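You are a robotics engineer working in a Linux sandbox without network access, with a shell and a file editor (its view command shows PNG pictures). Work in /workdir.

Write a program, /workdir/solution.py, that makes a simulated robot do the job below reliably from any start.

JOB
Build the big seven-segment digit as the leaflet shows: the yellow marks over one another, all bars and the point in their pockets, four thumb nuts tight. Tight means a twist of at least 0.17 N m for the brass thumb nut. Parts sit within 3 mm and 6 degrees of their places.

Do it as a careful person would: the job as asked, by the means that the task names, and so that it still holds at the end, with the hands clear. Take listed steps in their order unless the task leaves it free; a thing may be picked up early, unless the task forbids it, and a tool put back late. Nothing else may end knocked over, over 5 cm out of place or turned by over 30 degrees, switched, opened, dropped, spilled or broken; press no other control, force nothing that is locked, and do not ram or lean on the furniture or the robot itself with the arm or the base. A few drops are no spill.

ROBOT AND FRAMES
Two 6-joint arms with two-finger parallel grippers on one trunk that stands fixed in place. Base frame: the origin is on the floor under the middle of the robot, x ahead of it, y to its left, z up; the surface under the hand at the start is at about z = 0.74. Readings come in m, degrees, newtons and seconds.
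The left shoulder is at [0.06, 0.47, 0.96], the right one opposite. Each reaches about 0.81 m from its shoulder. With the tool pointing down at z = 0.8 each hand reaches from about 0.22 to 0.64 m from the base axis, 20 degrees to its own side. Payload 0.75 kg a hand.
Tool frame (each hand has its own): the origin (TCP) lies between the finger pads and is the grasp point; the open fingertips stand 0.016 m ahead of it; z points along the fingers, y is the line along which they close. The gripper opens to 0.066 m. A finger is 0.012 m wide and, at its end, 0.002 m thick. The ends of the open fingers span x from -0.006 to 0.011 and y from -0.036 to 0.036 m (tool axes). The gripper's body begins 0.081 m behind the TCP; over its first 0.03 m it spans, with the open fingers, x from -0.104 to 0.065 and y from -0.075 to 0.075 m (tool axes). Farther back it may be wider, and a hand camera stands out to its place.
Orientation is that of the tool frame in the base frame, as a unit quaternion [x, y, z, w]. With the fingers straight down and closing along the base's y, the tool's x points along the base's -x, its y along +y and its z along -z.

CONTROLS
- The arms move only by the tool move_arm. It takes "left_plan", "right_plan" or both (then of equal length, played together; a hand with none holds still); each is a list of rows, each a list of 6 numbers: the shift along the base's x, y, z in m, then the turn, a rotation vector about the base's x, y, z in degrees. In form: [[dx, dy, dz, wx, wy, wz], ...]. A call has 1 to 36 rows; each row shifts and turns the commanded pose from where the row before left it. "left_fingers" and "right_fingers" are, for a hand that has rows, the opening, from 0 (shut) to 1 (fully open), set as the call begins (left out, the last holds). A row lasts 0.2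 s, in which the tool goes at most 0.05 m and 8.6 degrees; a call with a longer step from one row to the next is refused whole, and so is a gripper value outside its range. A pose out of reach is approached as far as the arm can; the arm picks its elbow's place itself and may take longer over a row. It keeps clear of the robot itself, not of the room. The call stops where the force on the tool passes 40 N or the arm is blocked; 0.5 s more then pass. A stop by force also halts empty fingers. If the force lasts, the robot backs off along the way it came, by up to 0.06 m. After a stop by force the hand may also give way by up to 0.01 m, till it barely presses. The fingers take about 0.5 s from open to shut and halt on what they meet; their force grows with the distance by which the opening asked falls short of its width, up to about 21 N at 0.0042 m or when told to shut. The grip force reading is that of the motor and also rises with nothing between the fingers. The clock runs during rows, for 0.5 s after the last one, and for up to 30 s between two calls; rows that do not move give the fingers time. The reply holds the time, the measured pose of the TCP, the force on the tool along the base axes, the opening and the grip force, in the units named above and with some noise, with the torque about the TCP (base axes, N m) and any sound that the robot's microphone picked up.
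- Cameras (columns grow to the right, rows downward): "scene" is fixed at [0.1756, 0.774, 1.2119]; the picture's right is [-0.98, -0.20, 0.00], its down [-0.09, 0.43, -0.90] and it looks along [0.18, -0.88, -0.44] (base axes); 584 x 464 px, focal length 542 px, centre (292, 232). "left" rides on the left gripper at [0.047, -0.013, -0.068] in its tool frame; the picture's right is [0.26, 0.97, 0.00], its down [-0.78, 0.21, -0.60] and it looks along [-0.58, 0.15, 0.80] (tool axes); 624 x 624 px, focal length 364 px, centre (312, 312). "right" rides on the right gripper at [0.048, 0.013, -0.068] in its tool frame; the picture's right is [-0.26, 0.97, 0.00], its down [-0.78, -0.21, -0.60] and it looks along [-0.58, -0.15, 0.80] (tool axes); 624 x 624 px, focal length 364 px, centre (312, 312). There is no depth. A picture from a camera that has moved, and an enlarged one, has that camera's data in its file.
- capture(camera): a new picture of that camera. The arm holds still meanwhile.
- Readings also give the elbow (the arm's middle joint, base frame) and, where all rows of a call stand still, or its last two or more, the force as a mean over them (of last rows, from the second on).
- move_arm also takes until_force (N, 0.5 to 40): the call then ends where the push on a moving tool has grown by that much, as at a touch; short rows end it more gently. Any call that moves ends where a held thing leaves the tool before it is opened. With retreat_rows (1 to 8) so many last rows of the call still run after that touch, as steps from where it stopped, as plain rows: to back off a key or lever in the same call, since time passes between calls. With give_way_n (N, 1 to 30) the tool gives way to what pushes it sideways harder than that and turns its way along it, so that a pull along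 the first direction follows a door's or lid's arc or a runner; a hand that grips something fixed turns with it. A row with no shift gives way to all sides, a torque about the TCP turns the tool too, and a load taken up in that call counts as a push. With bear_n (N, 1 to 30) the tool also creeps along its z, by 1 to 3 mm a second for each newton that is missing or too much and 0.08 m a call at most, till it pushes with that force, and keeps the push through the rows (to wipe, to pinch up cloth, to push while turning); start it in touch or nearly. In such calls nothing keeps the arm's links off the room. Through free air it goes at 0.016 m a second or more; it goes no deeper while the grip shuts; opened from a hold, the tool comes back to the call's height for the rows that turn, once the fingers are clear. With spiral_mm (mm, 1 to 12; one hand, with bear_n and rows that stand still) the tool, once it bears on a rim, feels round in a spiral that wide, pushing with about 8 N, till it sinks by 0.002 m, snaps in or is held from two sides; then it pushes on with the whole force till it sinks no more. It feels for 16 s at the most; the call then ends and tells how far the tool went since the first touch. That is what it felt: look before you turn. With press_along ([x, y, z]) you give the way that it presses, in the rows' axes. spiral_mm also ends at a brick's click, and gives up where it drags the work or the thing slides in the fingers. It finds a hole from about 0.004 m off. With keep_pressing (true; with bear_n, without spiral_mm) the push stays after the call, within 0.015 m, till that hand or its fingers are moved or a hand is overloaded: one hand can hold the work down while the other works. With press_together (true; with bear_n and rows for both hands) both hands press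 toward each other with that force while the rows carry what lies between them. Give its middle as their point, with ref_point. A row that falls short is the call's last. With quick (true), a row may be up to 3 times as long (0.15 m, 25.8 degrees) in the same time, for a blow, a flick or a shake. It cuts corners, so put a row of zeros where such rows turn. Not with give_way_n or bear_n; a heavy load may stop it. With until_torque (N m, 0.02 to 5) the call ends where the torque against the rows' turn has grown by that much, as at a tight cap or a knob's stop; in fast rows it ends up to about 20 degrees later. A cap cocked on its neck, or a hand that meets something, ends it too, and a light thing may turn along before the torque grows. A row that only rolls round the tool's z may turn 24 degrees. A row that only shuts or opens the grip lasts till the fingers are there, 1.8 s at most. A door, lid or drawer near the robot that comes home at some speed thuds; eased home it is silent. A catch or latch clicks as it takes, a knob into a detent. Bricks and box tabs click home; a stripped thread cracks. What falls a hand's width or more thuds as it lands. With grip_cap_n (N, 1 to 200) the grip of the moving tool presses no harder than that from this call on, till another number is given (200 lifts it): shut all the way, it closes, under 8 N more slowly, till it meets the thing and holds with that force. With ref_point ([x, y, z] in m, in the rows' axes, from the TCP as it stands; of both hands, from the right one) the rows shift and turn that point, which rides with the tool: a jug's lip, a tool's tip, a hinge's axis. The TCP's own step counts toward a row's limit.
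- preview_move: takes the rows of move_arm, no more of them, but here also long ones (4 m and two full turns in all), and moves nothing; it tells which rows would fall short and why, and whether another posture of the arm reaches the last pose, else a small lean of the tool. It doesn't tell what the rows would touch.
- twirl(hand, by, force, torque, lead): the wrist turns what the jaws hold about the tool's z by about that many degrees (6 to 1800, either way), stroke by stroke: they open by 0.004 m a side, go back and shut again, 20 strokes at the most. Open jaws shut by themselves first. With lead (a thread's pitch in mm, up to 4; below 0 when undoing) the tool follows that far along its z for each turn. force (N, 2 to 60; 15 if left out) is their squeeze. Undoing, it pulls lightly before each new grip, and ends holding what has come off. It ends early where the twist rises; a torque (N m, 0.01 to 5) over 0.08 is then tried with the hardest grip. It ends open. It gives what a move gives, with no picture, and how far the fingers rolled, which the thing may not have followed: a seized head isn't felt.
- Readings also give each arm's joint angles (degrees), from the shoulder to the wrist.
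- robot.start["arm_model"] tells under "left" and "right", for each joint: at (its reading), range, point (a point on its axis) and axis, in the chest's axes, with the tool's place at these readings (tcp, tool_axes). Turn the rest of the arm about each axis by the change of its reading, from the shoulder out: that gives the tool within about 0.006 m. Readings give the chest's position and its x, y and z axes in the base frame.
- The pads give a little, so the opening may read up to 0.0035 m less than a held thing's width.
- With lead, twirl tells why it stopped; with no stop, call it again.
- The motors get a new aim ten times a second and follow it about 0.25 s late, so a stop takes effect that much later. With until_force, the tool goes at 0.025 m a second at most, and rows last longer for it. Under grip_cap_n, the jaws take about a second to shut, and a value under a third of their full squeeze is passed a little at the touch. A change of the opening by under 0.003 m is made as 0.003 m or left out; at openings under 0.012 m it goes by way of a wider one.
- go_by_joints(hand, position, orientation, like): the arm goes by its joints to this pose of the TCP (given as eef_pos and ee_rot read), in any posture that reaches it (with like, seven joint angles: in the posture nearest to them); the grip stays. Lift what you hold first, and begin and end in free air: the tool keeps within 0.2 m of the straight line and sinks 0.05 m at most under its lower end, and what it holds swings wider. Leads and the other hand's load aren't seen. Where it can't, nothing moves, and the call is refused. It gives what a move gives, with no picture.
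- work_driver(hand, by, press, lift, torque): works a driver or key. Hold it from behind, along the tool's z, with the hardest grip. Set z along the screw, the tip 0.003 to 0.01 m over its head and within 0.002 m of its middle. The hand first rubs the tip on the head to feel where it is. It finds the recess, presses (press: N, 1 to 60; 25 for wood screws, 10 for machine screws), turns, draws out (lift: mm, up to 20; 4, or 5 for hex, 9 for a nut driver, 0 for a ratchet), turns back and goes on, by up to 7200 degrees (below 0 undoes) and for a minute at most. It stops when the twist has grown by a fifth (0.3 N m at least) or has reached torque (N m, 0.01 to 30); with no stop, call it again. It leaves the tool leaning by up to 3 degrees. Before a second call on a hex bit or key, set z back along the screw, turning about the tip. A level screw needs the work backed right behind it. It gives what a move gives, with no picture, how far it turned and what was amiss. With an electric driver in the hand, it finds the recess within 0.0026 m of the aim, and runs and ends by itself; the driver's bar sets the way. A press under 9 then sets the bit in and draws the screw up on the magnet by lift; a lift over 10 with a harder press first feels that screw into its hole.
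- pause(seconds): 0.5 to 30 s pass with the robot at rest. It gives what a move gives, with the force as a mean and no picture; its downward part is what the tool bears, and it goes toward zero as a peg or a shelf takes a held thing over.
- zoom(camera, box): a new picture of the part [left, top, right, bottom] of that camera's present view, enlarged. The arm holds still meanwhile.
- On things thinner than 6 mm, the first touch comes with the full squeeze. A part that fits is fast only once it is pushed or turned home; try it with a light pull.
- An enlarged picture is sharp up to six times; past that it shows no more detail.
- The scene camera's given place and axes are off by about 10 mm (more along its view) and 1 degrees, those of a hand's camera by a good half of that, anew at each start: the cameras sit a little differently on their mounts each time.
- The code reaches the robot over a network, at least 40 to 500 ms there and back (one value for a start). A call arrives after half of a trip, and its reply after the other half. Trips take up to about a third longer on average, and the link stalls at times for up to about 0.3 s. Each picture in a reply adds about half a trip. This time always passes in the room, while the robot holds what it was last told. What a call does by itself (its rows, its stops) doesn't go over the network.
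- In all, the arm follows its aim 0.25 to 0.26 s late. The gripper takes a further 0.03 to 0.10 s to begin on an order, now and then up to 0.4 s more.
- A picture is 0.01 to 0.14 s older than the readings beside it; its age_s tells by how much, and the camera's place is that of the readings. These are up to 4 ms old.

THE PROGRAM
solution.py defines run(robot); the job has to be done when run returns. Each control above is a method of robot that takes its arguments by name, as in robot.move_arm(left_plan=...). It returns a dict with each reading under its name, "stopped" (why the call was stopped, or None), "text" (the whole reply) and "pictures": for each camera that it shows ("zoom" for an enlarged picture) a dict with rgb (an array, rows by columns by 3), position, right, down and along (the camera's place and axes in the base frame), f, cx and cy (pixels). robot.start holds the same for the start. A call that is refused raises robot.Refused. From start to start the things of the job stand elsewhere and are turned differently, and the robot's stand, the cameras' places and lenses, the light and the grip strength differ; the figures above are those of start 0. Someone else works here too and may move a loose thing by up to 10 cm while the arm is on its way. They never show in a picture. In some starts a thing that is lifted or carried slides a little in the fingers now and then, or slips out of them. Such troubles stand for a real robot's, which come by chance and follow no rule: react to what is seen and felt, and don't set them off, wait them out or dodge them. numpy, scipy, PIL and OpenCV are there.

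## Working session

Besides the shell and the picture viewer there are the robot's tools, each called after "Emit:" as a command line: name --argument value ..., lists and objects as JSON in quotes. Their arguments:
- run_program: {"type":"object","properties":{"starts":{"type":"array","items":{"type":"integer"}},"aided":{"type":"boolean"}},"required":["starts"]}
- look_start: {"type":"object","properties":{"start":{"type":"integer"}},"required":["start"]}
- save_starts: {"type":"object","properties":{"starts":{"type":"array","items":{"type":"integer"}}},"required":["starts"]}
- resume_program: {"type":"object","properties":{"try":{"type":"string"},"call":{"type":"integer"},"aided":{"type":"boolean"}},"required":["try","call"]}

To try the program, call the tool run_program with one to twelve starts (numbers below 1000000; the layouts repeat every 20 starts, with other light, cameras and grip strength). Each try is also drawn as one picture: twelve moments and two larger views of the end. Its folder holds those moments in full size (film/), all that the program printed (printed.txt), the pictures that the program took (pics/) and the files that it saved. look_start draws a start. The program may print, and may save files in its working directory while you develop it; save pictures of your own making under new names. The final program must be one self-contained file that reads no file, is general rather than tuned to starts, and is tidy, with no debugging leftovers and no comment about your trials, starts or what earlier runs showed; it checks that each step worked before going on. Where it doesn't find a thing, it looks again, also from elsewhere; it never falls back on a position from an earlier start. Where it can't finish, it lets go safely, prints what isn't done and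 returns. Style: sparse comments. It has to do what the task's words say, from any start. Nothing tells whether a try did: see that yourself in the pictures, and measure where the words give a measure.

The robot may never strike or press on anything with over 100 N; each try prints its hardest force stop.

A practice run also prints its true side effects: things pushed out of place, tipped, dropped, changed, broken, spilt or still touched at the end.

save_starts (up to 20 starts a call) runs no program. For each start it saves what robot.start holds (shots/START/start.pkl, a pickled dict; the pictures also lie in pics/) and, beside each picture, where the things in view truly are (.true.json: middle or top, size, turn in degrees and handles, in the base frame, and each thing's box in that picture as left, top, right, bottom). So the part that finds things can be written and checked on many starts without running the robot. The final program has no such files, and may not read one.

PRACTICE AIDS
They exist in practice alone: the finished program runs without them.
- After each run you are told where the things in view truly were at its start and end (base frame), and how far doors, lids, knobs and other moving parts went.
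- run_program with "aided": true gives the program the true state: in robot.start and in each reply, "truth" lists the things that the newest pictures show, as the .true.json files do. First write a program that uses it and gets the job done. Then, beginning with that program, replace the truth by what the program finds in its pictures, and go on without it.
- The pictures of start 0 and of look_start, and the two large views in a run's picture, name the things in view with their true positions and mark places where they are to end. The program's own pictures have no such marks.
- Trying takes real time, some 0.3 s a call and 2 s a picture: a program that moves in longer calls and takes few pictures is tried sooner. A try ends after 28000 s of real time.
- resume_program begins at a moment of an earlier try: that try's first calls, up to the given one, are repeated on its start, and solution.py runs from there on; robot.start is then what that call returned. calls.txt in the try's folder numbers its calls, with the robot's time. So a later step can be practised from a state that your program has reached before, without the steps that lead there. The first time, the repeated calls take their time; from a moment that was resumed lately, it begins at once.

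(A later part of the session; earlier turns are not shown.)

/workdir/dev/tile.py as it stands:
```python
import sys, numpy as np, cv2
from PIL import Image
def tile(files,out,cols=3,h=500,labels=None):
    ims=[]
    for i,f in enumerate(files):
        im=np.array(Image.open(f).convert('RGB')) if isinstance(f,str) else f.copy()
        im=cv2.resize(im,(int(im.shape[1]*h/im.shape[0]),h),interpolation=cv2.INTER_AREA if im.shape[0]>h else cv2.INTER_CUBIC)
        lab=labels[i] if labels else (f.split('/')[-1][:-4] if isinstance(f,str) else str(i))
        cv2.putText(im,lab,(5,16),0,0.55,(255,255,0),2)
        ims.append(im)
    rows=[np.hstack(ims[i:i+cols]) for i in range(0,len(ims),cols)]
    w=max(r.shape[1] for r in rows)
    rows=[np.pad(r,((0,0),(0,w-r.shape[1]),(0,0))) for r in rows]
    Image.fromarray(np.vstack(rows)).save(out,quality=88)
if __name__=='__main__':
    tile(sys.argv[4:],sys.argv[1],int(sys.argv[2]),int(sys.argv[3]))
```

```bash
cd /workdir; cat src/k_sight.py src/l_carry.py
```

```text
GROUPS = ((SPACER,), (NUT,), (BAR, POINT))
LOOKOUTS = [(-0.08, 0.32), (0.08, 0.32), (0, 0.41)]
SEARCH_GRID = [(x, y, 0) for x in (-0.08, 0.06, 0.18) for y in (-0.41, -0.28, -0.14, 0, 0.14, 0.28, 0.41)]


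def kin(shape):
    return next((shapes for shapes in GROUPS if shape in shapes), (shape,))


def levelled(pose, z):
    return frame(np.r_[pose[:2, 3], z], turn(EZ, yaw_of(pose)))


class Workplace:
    """Both hands and what they know of the work."""

    def __init__(self, robot):
        self.robot, self.world = robot, World()
        self.hands = [Hand(robot, side, self.world) for side in ('left', 'right')]

    def use(self, hand):
        for other in self.hands:
            if other is not hand:
                other.park()
        return hand

    def nearest_hands(self, point):
        return sorted(self.hands, key=lambda hand: norm(hand.shoulder - point))

    def first_views(self):
        for hand in self.hands:
            yield hand.placed(hand.lens)
        for x, y in itertools.product((0.42, 0.3, 0.52), (0, 0.12, -0.12, 0.25, -0.25)):
            hand = self.use(self.nearest_hands(np.array([x, y + MM, TRAY]))[0])
            q, oblique = hand.viewpoints(np.array([x, y, TRAY]), 0.37, orientations(range(-60, 61, 20), range(-20, 11, 10)))
            if len(q):
                hand.travel(q[np.argmax(oblique)])
                yield hand.snap()

    def find_base(self):
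        for picture in self.first_views():
            fit = plates_in(picture, (BASE,), (-0.036, -0.012, 0.012, 0.036, 0.06)).get(BASE)
            if fit:
                self.world.things.append(Thing(BASE, levelled(fit.pose, TRAY)))
                self.world.things[0].seat = np.eye(4)
                return
        raise Trouble('the base is nowhere to be seen')

    def varied_views(self, hand):
        """Joint positions that show the plates, each as unlike those before as can be."""
        room, turned = self.world.gauge(hand.outline()), orientations(range(-180, 180, 30), (-30, 0, 30), (-25, 0, 25))
        targets = apply(self.world.base, [(0, 0, 0.01), (0, 0.12 * hand.sign, 0.01)])
        views = np.array([q for target in targets for q in hand.viewpoints(target, 0.25, turned)[0]
                          if hand.pose_at(q)[2, 3] > 0.885 and room(hand.pose_at(q)) > 0.028])
        scaled = views * (1, 2, 1.5, 1.5, 1.5, 0.6)
        chosen = [np.argmin(np.abs(views[:, 3:] - (0, 1.2, 0)).sum(1))]
        while len(chosen) < 16:
            chosen.append(np.argmax(np.min([np.linalg.norm(scaled - scaled[k], axis=1) for k in chosen], axis=0)))
        return views[chosen]

    def calibrate(self, hand):
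        """Learns how the arm and its camera differ from their readings, from pictures of the plates."""
        views, pictures, sightings = self.varied_views(self.use(hand)), [], []
        second = hand is not self.hands[0]
        plates = {thing.shape: thing.pose for thing in self.world.all(*PLATES) if second}
        for batch in (views[:8], views[8:12], views[12:]):
            for q in sorted(batch, key=lambda q: q[5]):
                hand.travel(q)
                pictures.append(hand.snap())
                for shape, fit in plates_in(pictures[-1], PLATES).items():
                    sightings.append(Sighting(pictures[-1], fit))
                    plates.setdefault(shape, fit.pose)
            if BASE not in plates or len({id(sighting.q) for sighting in sightings}) < 6:
                continue
            misfit = calibrate(hand, sightings, plates, second, False)
            for reaches in (COARSE[1:], FINE):
                views_now = [hand.placed(picture.data, picture.q, picture.width) for picture in pictures]
                fits = [(picture, Fit(shape, [picture], pose, (5, 5, 5, 1.5, 1.5, 1.5), reaches))
                        for picture in views_now for shape, pose in plates.items()]
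                refined = [Sighting(picture, fit) for picture, fit in fits if fit.support > 0.6 and fit.matches > 70]
                misfit = calibrate(hand, refined, plates, second, True) if len(refined) > 7 else [99]
            print('calibration', hand.side, len(misfit), np.median(misfit).round(1), np.max(misfit).round(1))  #dbg
            if np.median(misfit) < 3:
                self.world.things = [Thing(shape, pose) for shape, pose in plates.items()] + self.world.loose(SPACER, NUT, BAR, POINT)
                self.world.all(BASE)[0].seat = np.eye(4)
                return
        raise Trouble('the ' + hand.side + ' camera could not be calibrated')

    def plate_in(self, picture, shape):
        """A plate's pose, found by its mark or else near where it was; None if the picture does not show it."""
        marked = list(plates_in(picture, (shape,)).values())
        for guess in marked + self.world.all(shape):
            fit = Fit(shape, [picture], guess.pose, (6, 6, 4, 2, 2, 3), COARSE[1:], self.world.solids(*self.world.all(shape)))
            if fit.support > 0.7 and fit.matches > 70:
                return fit.pose
        return None

    def observe(self, picture, groups=GROUPS):
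        """Brings the list of loose things up to date with a picture."""
        world = self.world
        carried = [hand.held for hand in self.hands]
        for shapes in groups:
            if shapes[0] in PLATES:
                found = [Thing(shapes[0], pose) for pose in [self.plate_in(picture, shapes[0])] if pose is not None]
            else:
                found = [Thing(fit.shape, fit.pose) for fit in parts_in(world, picture, shapes)]
            for old in world.loose(*shapes):
                replaced = any(new.shape in PLATES or norm(new.middle - old.middle) < 0.012 for new in found)
                if old not in carried and (replaced or in_view(picture, old, 1.6, world.solids(old))):
                    world.forget(old)
            world.things += found

    def look(self, target, distance, radius=None, hands=None, unlike=None):
        for hand in hands or self.nearest_hands(target):
            if not hand.held:
                hand.open_wide()
            picture = self.use(hand).look(target, distance, radius, unlike)
            if picture:
                return picture
        return None

    def survey(self, hand):
        for x, y in LOOKOUTS:
            picture = self.look(apply(self.world.base, (x, y * hand.sign, 0)), 0.29, hands=[hand])
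            if picture:
                self.observe(picture)

    def search(self, shape, near, wanted, views):
        """Looks around a place, and ever farther from it, till so many loose things of this shape are known."""
        spots = [near] + sorted(apply(self.world.base, SEARCH_GRID), key=lambda spot: norm(spot - near))
        for spot, distance in [(spot, distance) for distance in (0.28, 0.19) for spot in spots][:views]:
            if len(self.world.loose(shape)) >= wanted:
                return
            picture = self.look(spot, distance)
            if picture:
                self.observe(picture, [kin(shape)])

    def check_base(self, picture):
        """Measures the place of what is built so far, if the picture shows enough of it."""
        world, plate = self.world, self.world.topmost
        others = world.solids(*[thing for thing in world.all(*PLATES, SPACER) if thing.seat is not None and plate.shape is not BASE], plate)
        guess = levelled(world.base, TRAY) @ plate.seat
        fit = Fit(plate.shape, [picture], guess, (1.5, 1.5, 0.4, 0.15, 0.15, 0.4), FINE, others)
        if 0 < fit.support < 0.7:
            wider = Fit(plate.shape, [picture], guess, (5, 5, 0.4, 0.15, 0.15, 1.5), COARSE[1:] + FINE[1:], others)
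            fit = wider if wider.support > max(fit.support + 0.12, 0.7) else fit
        print(f'base s{fit.support:.2f} n{fit.matches:.0f}', E6(gap(fit.pose, plate.pose)), end=' ')  #dbg
        if fit.support > 0.6 and fit.matches > 25:
            world.put_base(fit.pose @ inv(plate.seat))
        elif fit.support < 0.4 and fit.matches > 80 * fit.support > 0:
            raise Trouble('the base has moved')

    def relocate_base(self):
        """Finds what is built so far anew; tells whether it did."""
        plate = self.world.topmost
        for distance in (0.26, 0.33, 0.2):
            picture = self.look(plate.middle, distance)
            pose = picture and self.plate_in(picture, plate.shape)
            if pose is not None:
                self.world.put_base(levelled(pose @ inv(plate.seat), TRAY))
                self.check_base(picture)
                return True
        return False

    def prepare(self):
        for hand in self.hands:
            hand.synchronise()
        if not self.world.things:
            self.find_base()
        for hand in self.hands:
            if not hand.calibrated:
                self.calibrate(hand)
                hand.calibrated = True
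            self.survey(hand)


# Per shape: the rims that it may meet, as heights over its seat, and how far apart it tries them.
RIMS = {SPACER: [(56, 0.6), (42.7, 0.25)], BOARD: [(36, 0.6), (22.7, 0.25)], REFLECTOR: [(33.6, 0.6), (20.3, 0.25)],
        BAR: [(10, 0.6)], POINT: [(10, 0.6)], NUT: [(7.5, 0.6)]}
SHAPE_LEVERS = {BAR: (0.04, 0.04, 0.03), BOARD: (0.06, 0.1, 0.1), REFLECTOR: (0.06, 0.1, 0.1)}


def hover_of(shape):
    return (RIMS[shape][0][0] + 24) * MM


class Carrier(Workplace):
    """Picks things up and puts them down."""

    def examine(self, thing):
        """Looks closely at a thing's place; gives the thing as it lies now, with the picture."""
        large = thing.shape in PLATES
        picture = self.look(thing.middle, 0.26) if large else self.look(thing.middle, 0.15, 0.06)
        if picture:
            self.observe(picture, [kin(thing.shape)])
        self.world.forget(thing)
        near = [other for other in self.world.loose(thing.shape) if large or norm(other.middle - thing.middle) < 0.015]
        if not near:
            raise Trouble('the ' + thing.shape.name + ' is not where it was')
        return near[0], picture

    def pick(self, thing, plan, earlier):
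        hand, shape = self.use(plan.hand), thing.shape
        hand.open_wide()
        hand.travel(hand.solve(moved(thing.pose @ plan.grasp, EZ * HOVER)))
        picture = hand.snap(thing.middle, shape.radius + 0.015)
        others = self.world.solids(thing)
        fit = Fit(shape, [picture], thing.pose, (2, 2, 1, 1, 1, 2), FINE, others)
        print(f'pick s{fit.support:.2f}', E6(gap(fit.pose, thing.pose)), end=' ')  #dbg
        if fit.support < 0.5 or norm(gap(fit.pose, thing.pose)[:3]) > 0.005:
            self.world.forget(thing)
            raise Trouble('the ' + shape.name + ' has moved')
        thing.pose = Fit(shape, [picture, earlier], thing.pose, (2, 2, 1.5, 0.5, 0.5, 2), FINE[1:], others).pose
        hand.fingers(plan.width + 0.012)
        goal = thing.pose @ plan.grasp
        hand.sink(goal, FINGERTIP, 0.0, 1.2 * MM)
        print('err', E6(hand.error(goal, FINGERTIP)), end=' ')  #dbg
        if hand.height(goal, FINGERTIP) > 3.5 * MM:
            raise Trouble('the fingers met something above the ' + shape.name)
        hand.fingers(0)
        print(f'w{hand.width * 1e3:.1f}/{hand.squeeze:.0f}')  #dbg
        if abs(hand.width + MM - plan.width) > 0.003:
            raise Trouble('the ' + shape.name + ' was missed')
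        grip, pinched = inv(hand.pose) @ thing.pose, apply(plan.grasp, FINGERTIP)
        rotation = aligning(grip[:3, :3] @ plan.grasp[:3, 1], EY) @ grip[:3, :3]
        hand.held, hand.grip = thing, frame(apply(grip, pinched) * (1, 0, 1) - rotation @ pinched, rotation)
        hand.origin = hand.pose
        hand.lift(HOVER)
        if shape in PLATES:
            self.check_grip(hand)

    def check_grip(self, hand):
        """Measures how the load sits in the fingers, where it may have slid or swung; gives the picture."""
        thing = hand.held
        if hand.width < 0.006:
            raise Trouble('the ' + thing.shape.name + ' slipped out')
        picture, others = hand.snap(), self.world.solids(thing)
        tool = picture.tool

        def attempt(slide, swing):
            pivot = tool @ frame(FINGERTIP - EZ * 3 * MM)
            guess = moved(pivot @ frame(rotation=turn(EY, swing)) @ inv(pivot) @ tool @ hand.grip, -EZ * slide * MM)
            return Fit(thing.shape, [picture], guess, (1, 0.5, 1, 1, 1.2, 1), FINE, others, tool[:3, :3])
        fit = attempt(0, 0)
        for doubtful, swings in ((0.75, (-12, -6, 0, 6, 12)), (0.6, (-40, -30, -20, 20, 30, 40))):
            if fit.support < doubtful:
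                other = max((attempt(slide, swing) for slide in (-4, 0, 3, 6) for swing in swings), key=lambda fit: fit.support)
                fit = other if other.support > max(fit.support + 0.15, 0.6) else fit
        print(f'  grip s{fit.support:.2f} n{fit.matches:.0f}', E6(gap(inv(tool) @ fit.pose, hand.grip)), end=' ')  #dbg
        hand.grip, thing.pose = inv(tool) @ fit.pose, fit.pose
        return picture

    def aim(self, hand, seat):
        """The tool pose that puts the load on its seat, and the middle of the load's underside in the tool's frame."""
        goal, shape = self.world.base @ seat @ inv(hand.grip), hand.held.shape
        depth = -((shape.corners - shape.middle) @ seat[2, :3]).min()
        return goal, apply(hand.grip, shape.middle) - goal[2, :3] * depth

    def lower(self, hand, seat, rims, attempt):
        """Takes the load down to its seat, past these rims; tells whether it got there."""
        thing = hand.held
        levers, large = SHAPE_LEVERS.get(thing.shape, LEVERS), thing.shape in PLATES
        for height, spread in rims:
            if not hand.pass_rim(*self.aim(hand, seat), height * MM, spread * MM, levers, range(4 * attempt, 4 * attempt + 8)):
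                return False
            print('|', end='')  #dbg
            if large:
                before = hand.grip
                self.check_grip(hand)
                if norm(gap(hand.grip, before)[3:]) > np.radians(1.2):
                    return False
        goal, at = self.aim(hand, seat)
        if rims:
            hand.sink(goal, at, 0.012, 3 * MM, levers, True)
        else:
            hand.sink(goal, at, 0.004, 1.2 * MM, levers)
        hand.sink(goal, at, 0.0005, 3 * MM, levers, True)
        print('in', E6(hand.error(goal, at)), end='')  #dbg
        if rims and thing.shape is SPACER:
            return hand.height(goal, at) < 0.02
        self.check_grip(hand)
        error = hand.error(*self.aim(hand, seat))
        print('off', E6(error), end=' ')  #dbg
        return -error[2] < 3.2 * MM and norm(error[:2]) < 3.5 * MM and norm(error[3:5]) < np.radians(1.5 if large else 9)

    def release(self, hand, rise):
        hand.held.pose = hand.pose @ hand.grip
        hand.fingers(hand.width + 0.012)
        hand.held = None
        hand.lift(rise)

    def deliver(self, plan):
        """Brings the load to the plan's goal and lets go of it there."""
        hand, world, thing = plan.hand, self.world, plan.hand.held
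        seat, rims = inv(world.base) @ plan.goal, RIMS[thing.shape] if plan.final else []
        hover = hover_of(thing.shape) if plan.final else 0.04
        for attempt in range(3 if plan.final else 2):
            hand.travel(hand.solve(moved(self.aim(hand, seat)[0], EZ * hover)))
            picture = self.check_grip(hand)
            if plan.final:
                self.check_base(picture)
            goal, at = self.aim(hand, seat)
            slid = gap(inv(hand.grip), plan.grasp)
            if norm(slid[:3]) > 0.005 or norm(slid[3:]) > 0.15:
                if not np.isfinite(strain(hand, goal[None])[0]) or world.gauge(Outline(hand.width + 0.012), thing)(goal) < -MM:
                    raise Trouble('the ' + thing.shape.name + ' has slid too far in the fingers')
            if self.lower(hand, seat, rims, attempt):
                thing.seat = seat if plan.final else None
                self.release(hand, hover if thing.shape is SPACER else HOVER)
                world.put_base(world.base)
                return
            print('\n  again', end='')  #dbg
            hand.lift(hover - hand.height(goal, at))
        world.failures.append(plan.goal[:3, 3])
        raise Trouble('the ' + thing.shape.name + ' does not go down')

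    def put_back(self, hand):
        """Sets the load down where it was taken from or, if there is no way back, right below."""
        goal = hand.origin
        try:
            hand.travel(hand.solve(moved(goal, EZ * HOVER)))
        except Trouble:
            goal = moved(hand.pose, EZ * (goal[2, 3] - hand.pose[2, 3]))
        with contextlib.suppress(Trouble):
            hand.sink(goal, FINGERTIP, 0.0, 2 * MM)
        self.release(hand, HOVER)
```

```bash
cd /workdir; cat src/m_nuts.py src/n_job.py src/z_run.py; cat dev/full.py dev/rec.py dev/mk.sh
```

```text
NUT_SEAT, THREAD_TOP, THREAD_PITCH = 0.0545, 0.0605, 0.001
SURELY_FREE, SURELY_DOWN = 5.3 * 360, 9 * 360
PINCH, STROKE_OPENING = 0.008, 0.04
FIRM_TWIST, FIRM_STROKES = 0.2, 3


def turning_done(nut):
    """The most that a nut at this height can have been turned, in degrees."""
    return max(THREAD_TOP + 1.3 * MM - nut.seat[2, 3], 0) / THREAD_PITCH * 360


class Tightener(Carrier):
    """Screws nuts down, stroke by stroke; a leaning hand swings around the stud."""

    def sight_nut(self, nut, picture):
        """Measures a nut's height on its stud, and follows the tray if that has crept."""
        others = self.world.solids(nut)
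        fit = max((Fit(NUT, [picture], guess, (1, 1, 1, 0.3, 0.3, 8), FINE, others) for guess in turned(nut.pose, (0, 10, 20))),
                  key=lambda fit: fit.support)
        print(f'nut s{fit.support:.2f}', (gap(fit.pose, nut.pose)[:3] * 1e3).round(1), f'z{(fit.pose[2, 3] - TRAY) * 1e3:.1f}', end=' ')  #dbg
        if fit.support > 0.55:
            shift = gap(fit.pose, nut.pose)[:3]
            nut.seat = moved(nut.seat, shift * EZ)
            self.world.put_base(moved(self.world.base, shift * (1, 1, 0)))
        return fit.support > 0.55

    def swing(self, strokes, nut, start, end, opening=None):
        """Swings the hand around the nut from one heading to another; gives the joint positions on the way."""
        yaws = np.linspace(start, end, 2 + int(abs(end - start) / (6.1 if strokes.pitch else 7.1)))
        way = strokes.hand.solve(turning_poses(apply(nut.pose, EZ * PINCH), strokes.pitch, yaws))
        strokes.hand.through(way[1:], 3, strokes.play, opening)
        return way

    def swing_back(self, strokes, nut, start, end):
        """Swings with open fingers, and learns from it how far the arm's joints stay behind."""
        way = self.swing(strokes, nut, start, end, STROKE_OPENING)
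        for joint, (step, short) in enumerate(zip(way[-1, :3] - way[-2, :3], way[-1] - strokes.hand.q)):
            if abs(step) > np.radians(0.15):
                entry = int(step > 0), joint
                strokes.play[entry] = np.clip(strokes.play[entry] + 0.6 * short * np.sign(step), 0, np.radians(2))

    def stroke(self, strokes, nut, start, end):
        """Grips and turns; tells whether the nut held against it, by its twist or by forcing the hand aside."""
        hand, centre = strokes.hand, apply(nut.pose, EZ * PINCH)
        print(E6(hand.error(turning_poses(centre, strokes.pitch, [start])[0], PINCH_POINT)), end=' ')  #dbg
        hand.settle(turning_poses(centre, strokes.pitch, [start])[0], PINCH_POINT, 2.5 * MM)
        hand.fingers(0)
        if abs(hand.width - 0.023) > 0.003:
            raise Trouble('the nut was missed')
        before = apply(hand.pose, PINCH_POINT)
        nut.turned += start - end
        nut.seat[2, 3] = max(nut.seat[2, 3] - (start - end) / 360 * THREAD_PITCH, min(nut.seat[2, 3], NUT_SEAT))
        self.world.put_base(self.world.base)
        self.swing(strokes, nut, start, end)
        twist = hand.torque[2] + np.cross(hand.pose[:3, 3] - centre, hand.force)[2]
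        aside = norm((apply(hand.pose, PINCH_POINT) - before)[:2])
        print(f'tw {twist:.2f} as {aside * 1e3:.1f} w{hand.width * 1e3:.1f}', E6(hand.error(turning_poses(centre, strokes.pitch, [end])[0], PINCH_POINT)), hand.force, np.degrees(strokes.play[[1, 0], [1, 2]]), end=' ')  #dbg
        if hand.width < 0.019:
            raise Trouble('the fingers slipped off the nut')
        return twist > FIRM_TWIST or aside > 3.5 * MM

    def tighten(self, nut, whim):
        low = apply(self.world.base, np.r_[nut.seat[:2, 3], NUT_SEAT + PINCH])
        strokes = plan_strokes(self.hands, self.world, nut, low, STROKE_OPENING, whim)
        if not strokes:
            raise Trouble('no hand can turn the nut')
        hand, yaw = self.use(strokes.hand), strokes.finish
        print('\nstrokes', hand.side, strokes.pitch, round(strokes.first - strokes.last), round(strokes.finish - strokes.last), f'c{len(LOG) + BASECALL[0]}', (self.world.base[:2, 3] * 1e3).round(1), round(yaw_of(self.world.base), 1))  #dbg
        hand.fingers(STROKE_OPENING)
        hand.travel(hand.solve(turning_poses(low + EZ * 0.035, strokes.pitch, [yaw])[0]))
        picture = hand.snap()
        self.check_base(picture)
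        if not self.sight_nut(nut, picture):
            raise Trouble('the nut is not on its stud')
        hand.sink(turning_poses(apply(nut.pose, EZ * PINCH), strokes.pitch, [yaw])[0], PINCH_POINT, 0.0, 1.5 * MM)
        firm, sighted = 0, nut.turned
        while firm < FIRM_STROKES and nut.turned < SURELY_DOWN:
            free = min(SURELY_FREE - nut.turned, ((nut.seat[2, 3] - NUT_SEAT) / THREAD_PITCH + 0.5) * 360)
            start, end = strokes.next(free, firm)
            print('\n  ', round(nut.turned), end=' ')  #dbg
            self.swing_back(strokes, nut, yaw, start)
            if nut.turned - sighted >= 200 or firm:
                self.sight_nut(nut, hand.snap())
                print([(x['yaw'], x['centre'][2]) for x in LOG[-1][2].get('truth', []) if 'nut' in x['name'] and norm(np.array(x['centre']) - nut.middle) < .03], end='')  #dbg
                sighted = nut.turned
            held = self.stroke(strokes, nut, start, end) and free <= 60
            firm, yaw = max(firm + (1 if held else -1), 0), end
        hand.fingers(STROKE_OPENING)
        hand.lift(0.04)
        picture = hand.snap()
        self.sight_nut(nut, picture)
        print('firm', firm)  #dbg
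        nut.tight = nut.seat[2, 3] < NUT_SEAT + 3 * MM
        if not nut.tight:
            nut.turned = turning_done(nut)
            raise Trouble('the nut has not run down its thread')
        self.check_base(picture)


class Place:
    def __init__(self, shape, x, y, z, yaw=0):
        self.shape, self.seat = shape, frame(np.array([x, y, z]) * MM, turn(EZ, yaw))


# The leaflet's steps; within a step the far places come first, while there is most room for a leaning hand.
STEPS = [
    ('the four spacers', [Place(SPACER, x, y, 12) for x, y, _ in STUDS / MM]),
    ('the lamp board', [Place(BOARD, 0, 0, 32)]),
    ('the reflector', [Place(REFLECTOR, 0, 0, 34.4)]),
    ('the cross bars', [Place(BAR, x, y, 34.4, 90) for x, y in CROSS_BARS]),
    ('the upright bars and the point', [Place(BAR, x, y, 34.4) for x, y in UPRIGHT_BARS] + [Place(POINT, *POINT_PLACE, 34.4)]),
    ('the four tight nuts', [Place(NUT, x, y, THREAD_TOP / MM) for x, y, _ in STUDS / MM]),
]
PATIENCE = 14
MISHAPS = (Trouble, ValueError, IndexError, cv2.error)


class Inspector(Tightener):
    """Keeps track of which places are filled."""

    def occupant(self, place):
        return next((thing for thing in self.world.all(place.shape)
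                     if thing.seat is not None and norm(thing.seat[:2, 3] - place.seat[:2, 3]) < 0.008), None)

    def done(self, place):
        thing = self.occupant(place)
        return thing is not None and (thing.shape is not NUT or thing.tight)

    def missing(self, shape):
        return sum(place.shape is shape and not self.occupant(place) for _, places in STEPS for place in places)

    def things_at(self, place):
        spot = apply(self.world.base, place.seat[:3, 3])
        return [thing for thing in self.world.all(place.shape) if place.shape in PLATES or norm((thing.middle - spot)[:2]) < 0.012]

    def seat_shown(self, place, picture):
        """The seat on which a picture shows a part in this place, or None, and how well the part's edges were found."""
        shape, world = place.shape, self.world
        seats = [seat for drop in (0, 3, 6) for seat in turned(moved(place.seat, -EZ * drop * MM), (0, 10, 20))]
        spread, others = (0.8, 0.8, 2.5, 2, 2, 8 if shape is NUT else 1), world.solids(*self.things_at(place))
        fit = max((Fit(shape, [picture], world.base @ seat, spread, FINE, others) for seat in (seats if shape is NUT else seats[:1])),
                  key=lambda fit: fit.support)
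        off = gap(inv(world.base) @ fit.pose, place.seat)
        print(f'sits s{fit.support:.2f} n{fit.matches:.0f}', E6(off), end=' ')  #dbg
        seen = fit.support > 0.57 and fit.matches > 15 and norm(off[:2]) < 3 * MM
        level = tilt_of(fit.pose) < (2 if shape in PLATES else 7) and (shape in (SPACER, NUT) or abs(off[2]) < 3.2 * MM)
        return moved(place.seat, EZ * off[2] * (shape is NUT)) if seen and level else None, fit

    def audit(self, place, picture=None):
        """Finds out whether a place is filled, from this picture or from close by, and notes it."""
        world, large = self.world, place.shape in PLATES
        seat, fit = self.seat_shown(place, picture) if picture else (None, None)
        middle, eye = apply(world.base @ place.seat, place.shape.middle), None
        for _ in range(2):
            picture = seat is None and self.look(middle, 0.26 if large else 0.16, unlike=eye)
            if picture:
                if not large:
                    self.check_base(picture)
                (seat, fit), eye = self.seat_shown(place, picture), picture.eye
                if 0 < fit.support < 0.35 and fit.matches > 30 * fit.support:
                    break
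        thing = self.occupant(place)
        if seat is None:
            world.forget(thing)
        elif thing is None:
            world.forget(*self.things_at(place))
            thing = Thing(place.shape, world.base @ seat)
            thing.seat = seat
            thing.turned = turning_done(thing)
            world.things.append(thing)
        return seat is not None

    def review(self, places):
        """Looks over these places once more; any that turns out empty is open again."""
        picture = self.look(self.world.topmost.middle, 0.22)
        if picture:
            self.check_base(picture)
        for place in places:
            self.audit(place, picture)


class Builder(Inspector):
    """Works through the leaflet, and takes a new look whenever something has gone wrong."""

    def __init__(self, robot):
        super().__init__(robot)
        self.setbacks, self.busy_at = 0, None

    def plan(self, thing, place, planner=plan_next):
        return planner(self.hands, self.world, thing, self.world.base @ place.seat, hover_of(thing.shape) + 0.008, self.setbacks)

    def choose(self, place):
        """The loose part that is easiest to bring to a place."""
        world, best = self.world, (np.inf, None)

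        def remoteness(thing):
            return norm(thing.middle - apply(world.base, place.seat[:3, 3])) + 0.3 * world.failures_near(thing.middle, 0.015)
        for thing in sorted(world.loose(place.shape), key=remoteness):
            plan = self.plan(thing, place)
            best = min(best, (plan.cost + 10 * remoteness(thing) if plan else np.inf, thing), key=lambda entry: entry[0])
            if plan and plan.cost < 3.5:
                break
        if not best[1] and not world.loose(place.shape):
            raise Trouble('no ' + place.shape.name + ' is to be found')
        return best[1] or min(world.loose(place.shape), key=remoteness)

    def fetch(self, place):
        """Picks up a part for this place; gives the plan for it."""
        world = self.world
        if not world.loose(place.shape):
            self.search(place.shape, world.base[:3, 3] if self.busy_at is None else self.busy_at, 1, 44)
        thing = self.choose(place)
        self.busy_at = thing.middle
        thing, picture = self.examine(thing)
        plan = self.plan(thing, place)
        if not plan:
            world.forget(thing)
            raise Trouble('the ' + place.shape.name + ' cannot be brought to its place')
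        print(f'\n{place.shape.name}', (place.seat[:2, 3] * 1e3).round().tolist(), f'c{len(LOG) + BASECALL[0]}', plan.hand.side, 'final' if plan.final else 'relay', f'{plan.cost:.1f} tilt {tilt_of(thing.pose):.0f} {180 - tilt_of(thing.pose @ plan.grasp):.0f},{180 - tilt_of(plan.goal @ plan.grasp):.0f}', end=' ')  #dbg
        if plan.final and place.shape in PLATES:
            hand = self.use(plan.hand)
            hand.open_wide()
            hand.travel(hand.solve(moved(plan.goal @ plan.grasp, EZ * hover_of(place.shape))))
            self.check_base(hand.snap())
            plan.goal = world.base @ place.seat
        self.pick(thing, plan, picture)
        return plan

    def put_aside(self, hand, place):
        plan = self.setbacks % 3 and self.plan(hand.held, place, plan_relay)
        if plan:
            self.deliver(plan)
        else:
            self.put_back(hand)

    def advance(self, place):
        """One leg of the work on a place."""
        holders = [hand for hand in self.hands if hand.held]
        if holders:
            self.put_aside(holders[0], place)
        elif self.occupant(place):
            self.tighten(self.occupant(place), self.setbacks)
        else:
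            plan = self.fetch(place)
            self.deliver(plan)
            if plan.final and not self.audit(place, plan.hand.snap()):
                self.busy_at = plan.goal[:3, 3]
                raise Trouble('the ' + place.shape.name + ' does not sit in its place')

    def withdraw(self, hand):
        """Gets a hand out of whatever it was doing, straight upward."""
        if hand.held and hand.width < 0.006:
            self.world.forget(hand.held)
            hand.held, self.busy_at = None, hand.pose[:3, 3] * (1, 1, 0) + EZ * TRAY
        with contextlib.suppress(Trouble):
            if hand.shut and not hand.held and hand.width > 0.006:
                hand.fingers(hand.width + 0.012)
        with contextlib.suppress(Trouble):
            hand.lift(TRAY + 0.11 - apply(hand.pose, FINGERTIP)[2])
        if not hand.synced:
            hand.synchronise()

    def recover(self, place):
        for hand in self.hands:
            self.withdraw(hand)
        if place and not any(hand.held for hand in self.hands):
            if self.relocate_base() or place.shape in PLATES:
                self.audit(place)
            if self.busy_at is not None and not self.occupant(place):
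                self.world.failures.append(self.busy_at)
                self.search(place.shape, self.busy_at, self.missing(place.shape), 5)

    def persist(self, action, place=None):
        """Does one thing; tells whether it went well, and if not, gets ready for another try."""
        try:
            action()
            return True
        except MISHAPS as trouble:
            print('\nTROUBLE', str(trouble)[:90], f'c{len(LOG) + BASECALL[0]}', '' if isinstance(trouble, Trouble) else __import__('traceback').format_exc()[-700:])  #dbg
            self.setbacks += 1
            if self.setbacks > PATIENCE:
                raise Trouble(str(trouble)) from trouble
            with contextlib.suppress(*MISHAPS):
                self.recover(place)
            return False

    def fill(self, places):
        for _ in range(12 * len(places) + PATIENCE):
            waiting = [place for place in places if not self.done(place)]
            if not waiting:
                return
            place = waiting[self.setbacks // 4 % len(waiting)]
            if self.persist(lambda: self.advance(place), place) and self.done(place):
                self.setbacks = 0
        raise Trouble('the work does not get on')

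    def build(self):
        while not self.persist(self.prepare):
            pass
        for number, (_, places) in enumerate(STEPS):
            checkpoint(self, f'step{number}')  #dbg
            self.fill(places)
        on_top = [place for _, places in STEPS[3:] for place in places]
        for _ in range(3):
            print('\nreview', f'c{len(LOG) + BASECALL[0]}')  #dbg
            if self.persist(lambda: self.review(on_top), on_top[0]) and all(map(self.done, on_top)):
                return
            self.fill(on_top)

    def finish(self):
        """Leaves both hands empty and clear of the work."""
        for hand in self.hands:
            with contextlib.suppress(*MISHAPS):
                self.withdraw(hand)
                if hand.held:
                    self.put_back(hand)
            with contextlib.suppress(*MISHAPS):
                hand.park()


def run(robot):
    job = Builder(robot)
    try:
        job.build()
    except Trouble as trouble:
        print('Stopped:', trouble)
    finally:
        job.finish()
    left = [name for name, places in STEPS if not all(map(job.done, places))]
    print('Not done: ' + ', '.join(left) if left else 'The digit is built and its four nuts are tight.')
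def main(robot):
    job=Builder(robot)
    try: job.build()
    except (Trouble,Capped) as e: print('GAVE UP',repr(e))
    job.finish()
    print('\nLEFT',[n for n,ps in STEPS if not all(job.done(p) for p in ps)],len(LOG),'calls')


import pickle, time, os
LOG=[]
CAP=[2200]
class Capped(Exception): pass
class Rec:
    def __init__(s,robot):
        s.r=robot; s.start=robot.start; s.Refused=robot.Refused
        s.add('start',{},robot.start)
    def add(s,name,kw,r):
        d={k:v for k,v in r.items() if k!='pictures'}
        d['pictures']={c:{a:b for a,b in p.items() if a!='rgb'} for c,p in r['pictures'].items()}
        LOG.append((name,kw,d))
    def __getattr__(s,name):
        def f(**kw):
            if len(LOG)==CAP[0]: LOG.append(LOG[-1]); raise Capped()
            r=getattr(s.r,name)(**kw); s.add(name,kw,r); return r
        return f
    def save(s):
        pickle.dump(LOG,open('log.pkl','wb'))
def note(**k): LOG[-1][2].update(k)
np.set_printoptions(suppress=True,linewidth=200,precision=2)
def describe(world): return [(t.shape.name,t.pose.copy(),None if t.seat is None else t.seat.copy()) for t in world.things]
SHAPES={s.name:s for s in (BASE,BOARD,REFLECTOR,SPACER,NUT,BAR,POINT)}
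def restore(world,things):
    world.things=[]
    for n,p,s in things:
        t=Thing(SHAPES[n],p); t.seat=s; world.things.append(t)
HANDKEYS='offset mount nominal_mount shift q command aim bias synced shut width parked calibrated grip origin'.split()
def checkpoint(job,name):
    st=dict(things=describe(job.world),call=len(LOG)-1+BASECALL[0],hands=[{k:getattr(h,k) for k in HANDKEYS}|dict(lens={k:v for k,v in h.lens.items() if k!='rgb'},held=h.held and job.world.things.index(h.held)) for h in job.hands])
    pickle.dump(st,open(f'{name}.ck','wb')); print('checkpoint',name,'call',st['call'])
BASECALL=[0]
def resumed(cls,robot,file):
    st=pickle.load(open(file,'rb')); BASECALL[0]=st['call']
    class R: pass
    old=robot.start; s=dict(old); s['pictures']={sd:h['lens']|dict(rgb=np.zeros((624,624,3),'u1')) for sd,h in zip(('left','right'),st['hands'])}
    s.setdefault('chest position',[0,0,.96])
    for sd in ('left','right'):
        for k,v in (('_joint angles',[0,0,0,90,0,90,0]),('_eef_pos',[.3,0,1]),('_ee_rot',[0,1,0,0]),('_gripper_width',.066),('_grasp_force',0),('_force',[0,0,0]),('_torque',[0,0,0])): s.setdefault(sd+k,v)
    robot.start=s; job=cls(robot); restore(job.world,st['things'])
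    for h,d in zip(job.hands,st['hands']):
        for k in HANDKEYS: setattr(h,k,d.get(k,getattr(h,k)))
        if 'aim' not in d: h.aim=h.forward(h.command)
        h.held=None if d['held'] is None else job.world.things[d['held']]
    pickle.dump(st,open('resumed.ck','wb'))
    return job
import builtins
_OUT=open('out.txt','a') if 'Builder' in globals() and not os.path.exists('lib.py') else None
def print(*a,**k):
    if _OUT is None: return builtins.print(*a,**k)
    builtins.print(*a,**k,file=_OUT); _OUT.flush()
    if a and isinstance(a[0],str) and a[0].strip().startswith(('TROUBLE','GAVE','LEFT')): builtins.print(a[0].strip(),*a[1:])
#!/bin/bash
cat $(ls src/*.py | grep -v z_run) dev/rec.py "$@" > solution.py
cat >> solution.py <<'F'
def run(robot):
    robot=Rec(robot)
    try: main(robot)
    finally: robot.save()
F
python3 -c "compile(open('solution.py').read(),'s','exec')"
```

```bash
cd /workdir/dev; cat lib.py; cat p2.py; ls; ls ../runs | tail -30
```

```text
import glob,pickle,json,sys,time,os
for _f in sorted(glob.glob('/workdir/src/*.py')): exec(compile(open(_f).read(),_f,'exec'))
exec(open('/workdir/dev/rec.py').read())
LOG.append(('',{},{}))
from PIL import Image
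from tile import tile
np.set_printoptions(suppress=True,linewidth=220,precision=2)
class FakeRobot:
    def __init__(s,start):
        s.start=start
        for p in start['pictures'].values(): p.setdefault('rgb',np.zeros((624,624,3),'u1'))
def loadrun(name):
    """log entries with rgb attached (lazy path)"""
    d=f'/workdir/runs/{name}'; L=pickle.load(open(d+'/log.pkl','rb'))
    F=[f for f in sorted(glob.glob(d+'/pics/*.png'),key=lambda f:int(os.path.basename(f).split('_')[0])) if not os.path.basename(f).startswith('000_')]
    P=[r for n,k,r in L[1:] if r['pictures']]
    for f,r in zip(F[::-1],P[::-1]): r["file"]=f
    return L,P
def data(r):
    d=dict(list(r['pictures'].values())[0]); d['rgb']=np.array(Image.open(r['file']).convert('RGB')); return d
def overlay(pic,items,gain=1.2,fingers=None,im=None):
    im=np.clip(pic.rgb*gain,0,255).astype('u1') if im is None else im
    for shape,pose,*col in items:
        c,o=visible_edges(shape,pose,pic)
        for u in pic.project(apply(pose,shape.points[c])): cv2.circle(im,(int(u[0]*16),int(u[1]*16)),14,col[0] if col else (255,0,255),-1,cv2.LINE_AA,4)
    return im
def picof(a,r):
    d=data(r); q=a.refined(r['q'],camera_pose(d)@inv(a.nominal_mount),2e-4)
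    return a.placed(d,q,r['width'])
def calib_run(name,verbose=True):
    L,P=loadrun(name); rb=FakeRobot(L[0][2]); A={s:Hand(rb,s,World()) for s in ('left','right')}; plates={}; out=[]
    for side,a in A.items():
        pics=[picof(a,r) for r in P if r.get('tag')=='cal' and r['side']==side]
        S=[]
        for p in pics:
            for sh,f in plates_in(p,(BASE,BOARD,REFLECTOR)).items(): S.append(Sighting(p,f)); plates.setdefault(sh,f.pose)
        m=calibrate(a,S,plates,side=='right',False); n0=len(S)
        for reaches in (COARSE[1:],FINE):
            pics=[a.placed(p.data,p.q,.066) for p in pics]; S=[]; F=[]
            for p in pics:
                for sh,g in plates.items():
                    f=Fit(sh,[p],g,(5,5,5,1.5,1.5,1.5),reaches)
                    if f.support>.6 and f.matches>70: S.append(Sighting(p,f)); F.append((p,f))
            m2=calibrate(a,S,plates,side=='right',True)
        out+=[(a.placed(p.data,p.q,.066),f.shape) for p,f in F]
        if verbose: print(name[9:],side[0],n0,len(S),'mis',np.median(m).round(1),m.max().round(1),'|',np.median(m2).round(1),m2.max().round(1),'off',np.degrees(a.offset),'cam',gap(a.mount,a.nominal_mount)*np.repeat([1000,57.3],3),'sh',a.shift*1000)
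    if verbose: print('    ',*[(sh.name[:4],(p[:3,3]*1000).round(1).tolist(),np.degrees(rotvec(p)).round(2).tolist()) for sh,p in plates.items()])
    return A,plates,P,out
RUNS=[os.path.basename(f) for f in sorted(glob.glob('/workdir/runs/012*'))]

def cal_cached(name):
    f=f'/workdir/runs/{name}/cal.pkl'
    if not os.path.exists(f):
        A,plates,P,out=calib_run(name); pickle.dump(({s:(a.offset,a.mount,a.shift) for s,a in A.items()},{s.name:p for s,p in plates.items()}),open(f,'wb'))
    c,pl=pickle.load(open(f,'rb')); L,P=loadrun(name); rb=FakeRobot(L[0][2]); A={s:Hand(rb,s,World()) for s in c}
    for s in c: A[s].offset,A[s].mount,A[s].shift=c[s]
    return A,{s:pl[s.name] for s in (BASE,BOARD,REFLECTOR)},P,L
def drawhull(im,pic,pts,col=(0,255,255)):
    l=pic.local(pts); H=ConvexHull(pts); E=[]
    for a,b in itertools.combinations(range(len(pts)),2):
        for t in np.linspace(0,1,12): E.append(pts[a]+(pts[b]-pts[a])*t)
    E=np.array(E); E=E[pic.local(E)[:,2]>.004]; u=np.clip(pic.project(E),-3000,3000)
    cv2.polylines(im,[(cv2.convexHull(u.astype('f4'))*16).astype('i4')],True,col,1,cv2.LINE_AA,4)
KIND={'white spacer':SPACER,'brass thumb nut':NUT,'red segment bar':BAR,'red decimal point':POINT}
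BASES={0:(.385,-.08),2:(.385,-.08),1:(.385,.02),13:(.385,.02),8:(.385,-.03),5:(.435,-.13),7:(.435,-.03),9:(.435,-.03),16:(.435,-.03),11:(.435,.02),18:(.435,.02),3:(.485,-.03),4:(.485,-.03),6:(.485,-.03),14:(.485,-.03),17:(.485,-.03),12:(.485,-.08),15:(.485,-.08),19:(.485,-.08),10:(.535,-.08)}
def truth_parts(L,name,base):
    b=BASES[int(name.split('start')[1])%20]; M=base@inv(frame((*b,.749))); out=[]
    for n,k,r in L:
        for t in r.get('truth',[]):
            if t['name'] in KIND:
                p=apply(M,t['centre'])
                if not any(norm(p-o[1])<.004 for o in out): out.append((KIND[t['name']],p,t['tilt'],t['yaw']))
    return out
def world_of(plates):
    W=World(); W.things=[Thing(s,p) for s,p in plates.items()]; W.all(BASE)[0].seat=np.eye(4); return W
def ckload(name,ck='prepared'):
    L,P=loadrun(name); rb=FakeRobot(L[0][2]); job=resumed(Workplace,rb,f'/workdir/runs/{name}/{ck}.ck')
    return job,L,P
def picj(job,r):
    h=job.hands[r['side']=='right']; h.q=r['q']; return h.placed(data(r),None,r['width'])
def errs(L,a,b):
    for i in range(a,min(b,len(L))):
        n,k,r=L[i]; sd='left' if 'left_plan' in k else 'right'
        print(i,n[:4],(r['err']*np.repeat([1e3,57.3],3)).round(1) if 'err' in r else '',round(r.get('lag',0)*1e3,1),r.get(sd+'_force',''),r.get('stopped') or '')
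def heldov(job,r,gain=1.3):
    p=picj(job,r); it=[(SHAPES[n],T) for n,T,s in r['things'] if not r['held'] or n!=r['held'][0] or s is not None]
    if r['held']: it.append((SHAPES[r['held'][0]],p.tool@r['held'][1],(0,255,255)))
    return overlay(p,it,gain)
from lib import *
def chain(t,goal,rise):
    t0=time.time(); out=[]; keep=t.pose
    for leg in range(5):
        p=plan_next(H,W,t,goal,rise,0)
        if not p: out.append('FAIL'); break
        out.append(f"{p.hand.side[0]}{p.cost:.1f}/{180-tilt_of(t.pose@p.grasp):.0f},{180-tilt_of(p.goal@p.grasp):.0f}"+('' if p.final else '@%d,%d'%tuple(apply(inv(W.base),apply(p.goal,t.shape.middle))[:2]*1e3)))
        if p.final: break
        t.pose=p.goal
    t.pose=keep
    return '>'.join(out)+(f'[{time.time()-t0:.0f}s]' if time.time()-t0>4 else '')
for n in RUNS:
    if len(sys.argv)>1 and n.split('start')[1] not in sys.argv[1:]: continue
    A,plates,P,L=cal_cached(n); W=World(); restore(W,pickle.load(open(f'../runs/{n}/world.pkl','rb'))); H=list(A.values())
    print(n,W.base[:2,3])
    S=sorted(W.all(SPACER),key=lambda t:-tilt_of(t.pose))
    for t in S[:1]+S[-1:]: print('  sp',round(tilt_of(t.pose)),*[chain(t,W.base@frame(s+EZ*.012),.09) for s in STUDS])
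    for t,u in zip(S,STUDS): t.seat=frame(u+EZ*.012); t.pose=W.base@t.seat
    for t in S[4:]: W.things.remove(t)
    for sh,z in ((BOARD,.032),(REFLECTOR,.0344)):
        t=W.all(sh)[0]; print('  ',sh.name,chain(t,W.base@frame(EZ*z),.06),end=''); t.seat=frame(EZ*z); t.pose=W.base@t.seat
    B=W.all(BAR); print('\n  bars',end=' ')
    for i,(x,y) in enumerate(CROSS_BARS+UPRIGHT_BARS+[POINT_PLACE]):
        t=B[i%len(B)] if i<7 else W.all(POINT)[0]; seat=frame((x*MM,y*MM,.0344),turn(EZ,90*(i<3))); print(chain(t,W.base@seat,.05),end=' ')
        u=Thing(t.shape,W.base@seat); u.seat=seat; W.things.append(u)
    t=max(W.all(NUT),key=lambda t:tilt_of(t.pose)); print('\n  nut',round(tilt_of(t.pose)),*[chain(t,W.base@frame(s+EZ*.0605),.04) for s in STUDS])
    print('  strokes',end=' ')
    for s in STUDS:
        u=Thing(NUT,W.base@frame(s+EZ*.0545)); u.seat=np.eye(4); W.things.append(u)
        k=plan_strokes(H,W,u,apply(u.pose,EZ*.0085),.04,0); print(k and f'{k.hand.side[0]} {k.pitch} {k.first-k.last:.0f} {k.finish-k.last:.0f}',end=' | ')
    print()
dims.py
e.py
edge0.py
full.py
geo.py
head.py
kin.py
lib.py
m1.py
m10.py
m11.py
m12.py
m13.py
m14.py
m15.py
m16.py
m17.py
m18.py
m19.py
m2.pkl
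m2.py
m20.py
m21.py
m22.py
m3.py
m4.py
m5.py
m6.py
m7.py
m8.py
m9.py
mk.sh
mkr.sh
p1.py
p2.py
plot.py
pv.py
rec.py
resumed.ck
sheet.py
t_au.py
t_sp.py
t_sp2.py
tile.py
v1.py
v10.py
v11.py
v12.py
v13.py
v14.py
v15.py
v2.py
v3.py
v4.pkl
v4.py
v5.py
v6.py
v7.py
v8.py
v9.py
x10.py
x11.py
x12.py
x13.py
x14.py
x15.py
x16.py
x2.py
x3.py
x4.py
x5.py
x6.py
x7.py
x8.py
x9.py
014_start0
015_start0
016_start0
017_start0
017_start11
017_start3
017_start7
018_start3
019_start3
020_start3
021_start3
022_start3
023_start3
024_start3
025_start3
026_start0
026_start11
026_start3
026_start7
027_start11
028_start11
029_start11
030_start11
031_start11
032_start200
032_start202
032_start203
032_start204
032_start210
032_start215
```

```bash
cd /workdir/dev; time python3 p2.py 110 135 21 42 63 84 2>&1 | cut -c1-220 | tail -70
```

```text
012_start110 [ 0.54 -0.08]
  sp 1 l10.5/15,15@-20,121>r6.6/45,45 l5.2/15,15@-70,116>r1.8/30,30 l1.0/23,22 l4.6/15,15@-70,116>r1.1/22,22
  sp 0 l10.4/7,8@-70,116>r7.1/45,45 l5.0/7,8@-70,116>r1.8/30,30 l1.0/22,22 l4.4/7,8@-70,116>r1.1/22,22
   lamp board l7.8/8,7@-26,142>r3.9/38,38   reflector r1.8/15,15
  bars r7.2/44,45 r1.1/22,23 r0.7/2,0 r2.4/30,30 r0.9/15,15 r1.2/15,15 r0.8/7,8 r0.1/8,7 
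  nut 55 l11.5/17,38@-39,132>l7.1/15,15@-107,132>r4.2/45,45 l9.4/17,38@-39,132>l4.7/15,15@-107,132>r1.8/30,30 l1.7/17,37 l2.1/10,45
  strokes r -45.0 38 8 | r -37.5 90 38 | r 0.0 300 142 | r 0.0 300 142 | 
012_start135 [ 0.49 -0.09]
  sp 1 l6.5/16,15@-50,113>r3.1/38,37 l4.5/16,15@-50,113>r1.0/22,22 l0.5/16,15 l3.1/38,37
  sp 0 l6.2/7,8@-50,113>r3.1/38,37 l4.1/7,8@-50,113>r1.0/22,22 l0.4/15,15 l3.1/37,37
   lamp board r4.4/38,38   reflector r0.2/7,8
  bars r1.5/22,23 r0.1/7,8 r0.4/0,0 r1.1/22,22 r0.1/7,7 r0.6/7,7 r0.4/1,0 r0.0/2,0 
  nut 7 l4.5/38,45 l3.5/7,0@-108,92>r1.0/15,15 l0.3/8,15 l2.3/31,37
  strokes r -37.5 68 30 | r -22.5 120 52 | r 0.0 300 142 | r 0.0 300 142 | 
012_start21 [0.39 0.02]
  sp 89 l5.1/46,45 l5.1/46,45 l5.1/46,45 l5.1/46,45
  sp 0 l0.1/7,8 l1.3/22,23 l0.0/0,0 l0.0/0,0
   lamp board l0.0/0,0   reflector r0.3/7,8
  bars r1.1/22,23 r0.1/7,8 r0.4/1,0 r2.4/30,30 r0.2/7,8 r1.3/15,15 r0.4/2,0 r0.0/2,0 
  nut 33 l0.6/11,22 l0.8/11,23 l0.6/11,22 l0.6/11,22
  strokes l 0.0 300 142 | r -15.0 120 52 | l 0.0 300 142 | l 0.0 300 142 | 
012_start42 [ 0.4  -0.07]
  sp 87 l7.4/14,0@-107,252>l4.2/37,52 l7.8/14,0@-50,113>r4.1/38,53 l7.5/14,0@0,332>l4.3/38,52 l7.4/14,0@0,332>l4.2/45,45
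  sp 0 l1.7/22,22 l3.1/0,0@-50,113>r0.1/0,0 l0.0/0,0 l1.0/22,22
   lamp board r0.5/15,15   reflector r0.0/0,0
  bars r0.0/0,0 r0.0/1,0 r0.4/1,0 r0.0/1,0 r0.1/8,7 r0.5/1,0 r0.4/1,0 r0.0/1,0 
  nut 35 l0.9/5,30 l3.1/20,15@-39,92>r0.0/0,0 l0.6/20,15 l0.6/12,22
  strokes r -15.0 120 52 | r 0.0 300 142 | l 0.0 300 142 | r 0.0 300 142 | 
012_start63 [ 0.49 -0.03]
  sp 1 l3.0/37,38 l5.6/1,0@-50,113>r2.6/30,30 l0.1/1,0 l1.0/22,22
  sp 0 l3.0/37,38 l5.6/0,0@-50,113>r2.6/30,30 l0.1/0,0 l1.0/22,22
   lamp board l1.4/23,22   reflector r1.3/15,15
  bars r3.9/37,38 r0.9/15,15 r0.9/1,0 r3.4/30,30 r0.9/15,15 r1.7/22,23 r0.8/1,0 r0.0/2,0 
  nut 24 l1.8/17,37 FAIL l0.5/11,15 l0.7/8,22
  strokes l -45.0 75 30 | r -37.5 105 45 | l 0.0 300 142 | r 0.0 300 142 | 
012_start84 [ 0.49 -0.04]
  sp 88 l7.3/5,0@-108,332>l4.8/45,45 l11.6/14,15@-50,42>r4.6/38,52 l5.0/40,52 l5.0/40,52
  sp 0 l3.2/37,37 l7.8/7,8@-50,42>r1.1/22,22 l0.1/7,7 l1.1/22,22
   lamp board l1.8/23,22   reflector r1.5/15,15
  bars r3.2/30,30 r0.7/15,15 r0.6/2,0 r2.6/29,30 r0.7/14,15 r1.5/16,15 r0.6/2,0 r0.0/2,0 
  nut 35 l1.5/6,37 l4.6/21,15@-108,132>r1.4/22,22 l0.7/21,15 l0.8/14,22
  strokes l -37.5 60 23 | r -30.0 105 45 | l 0.0 300 142 | r 0.0 300 142 | 
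real	0m24.489s
user	0m31.861s
sys	0m0.516s
```

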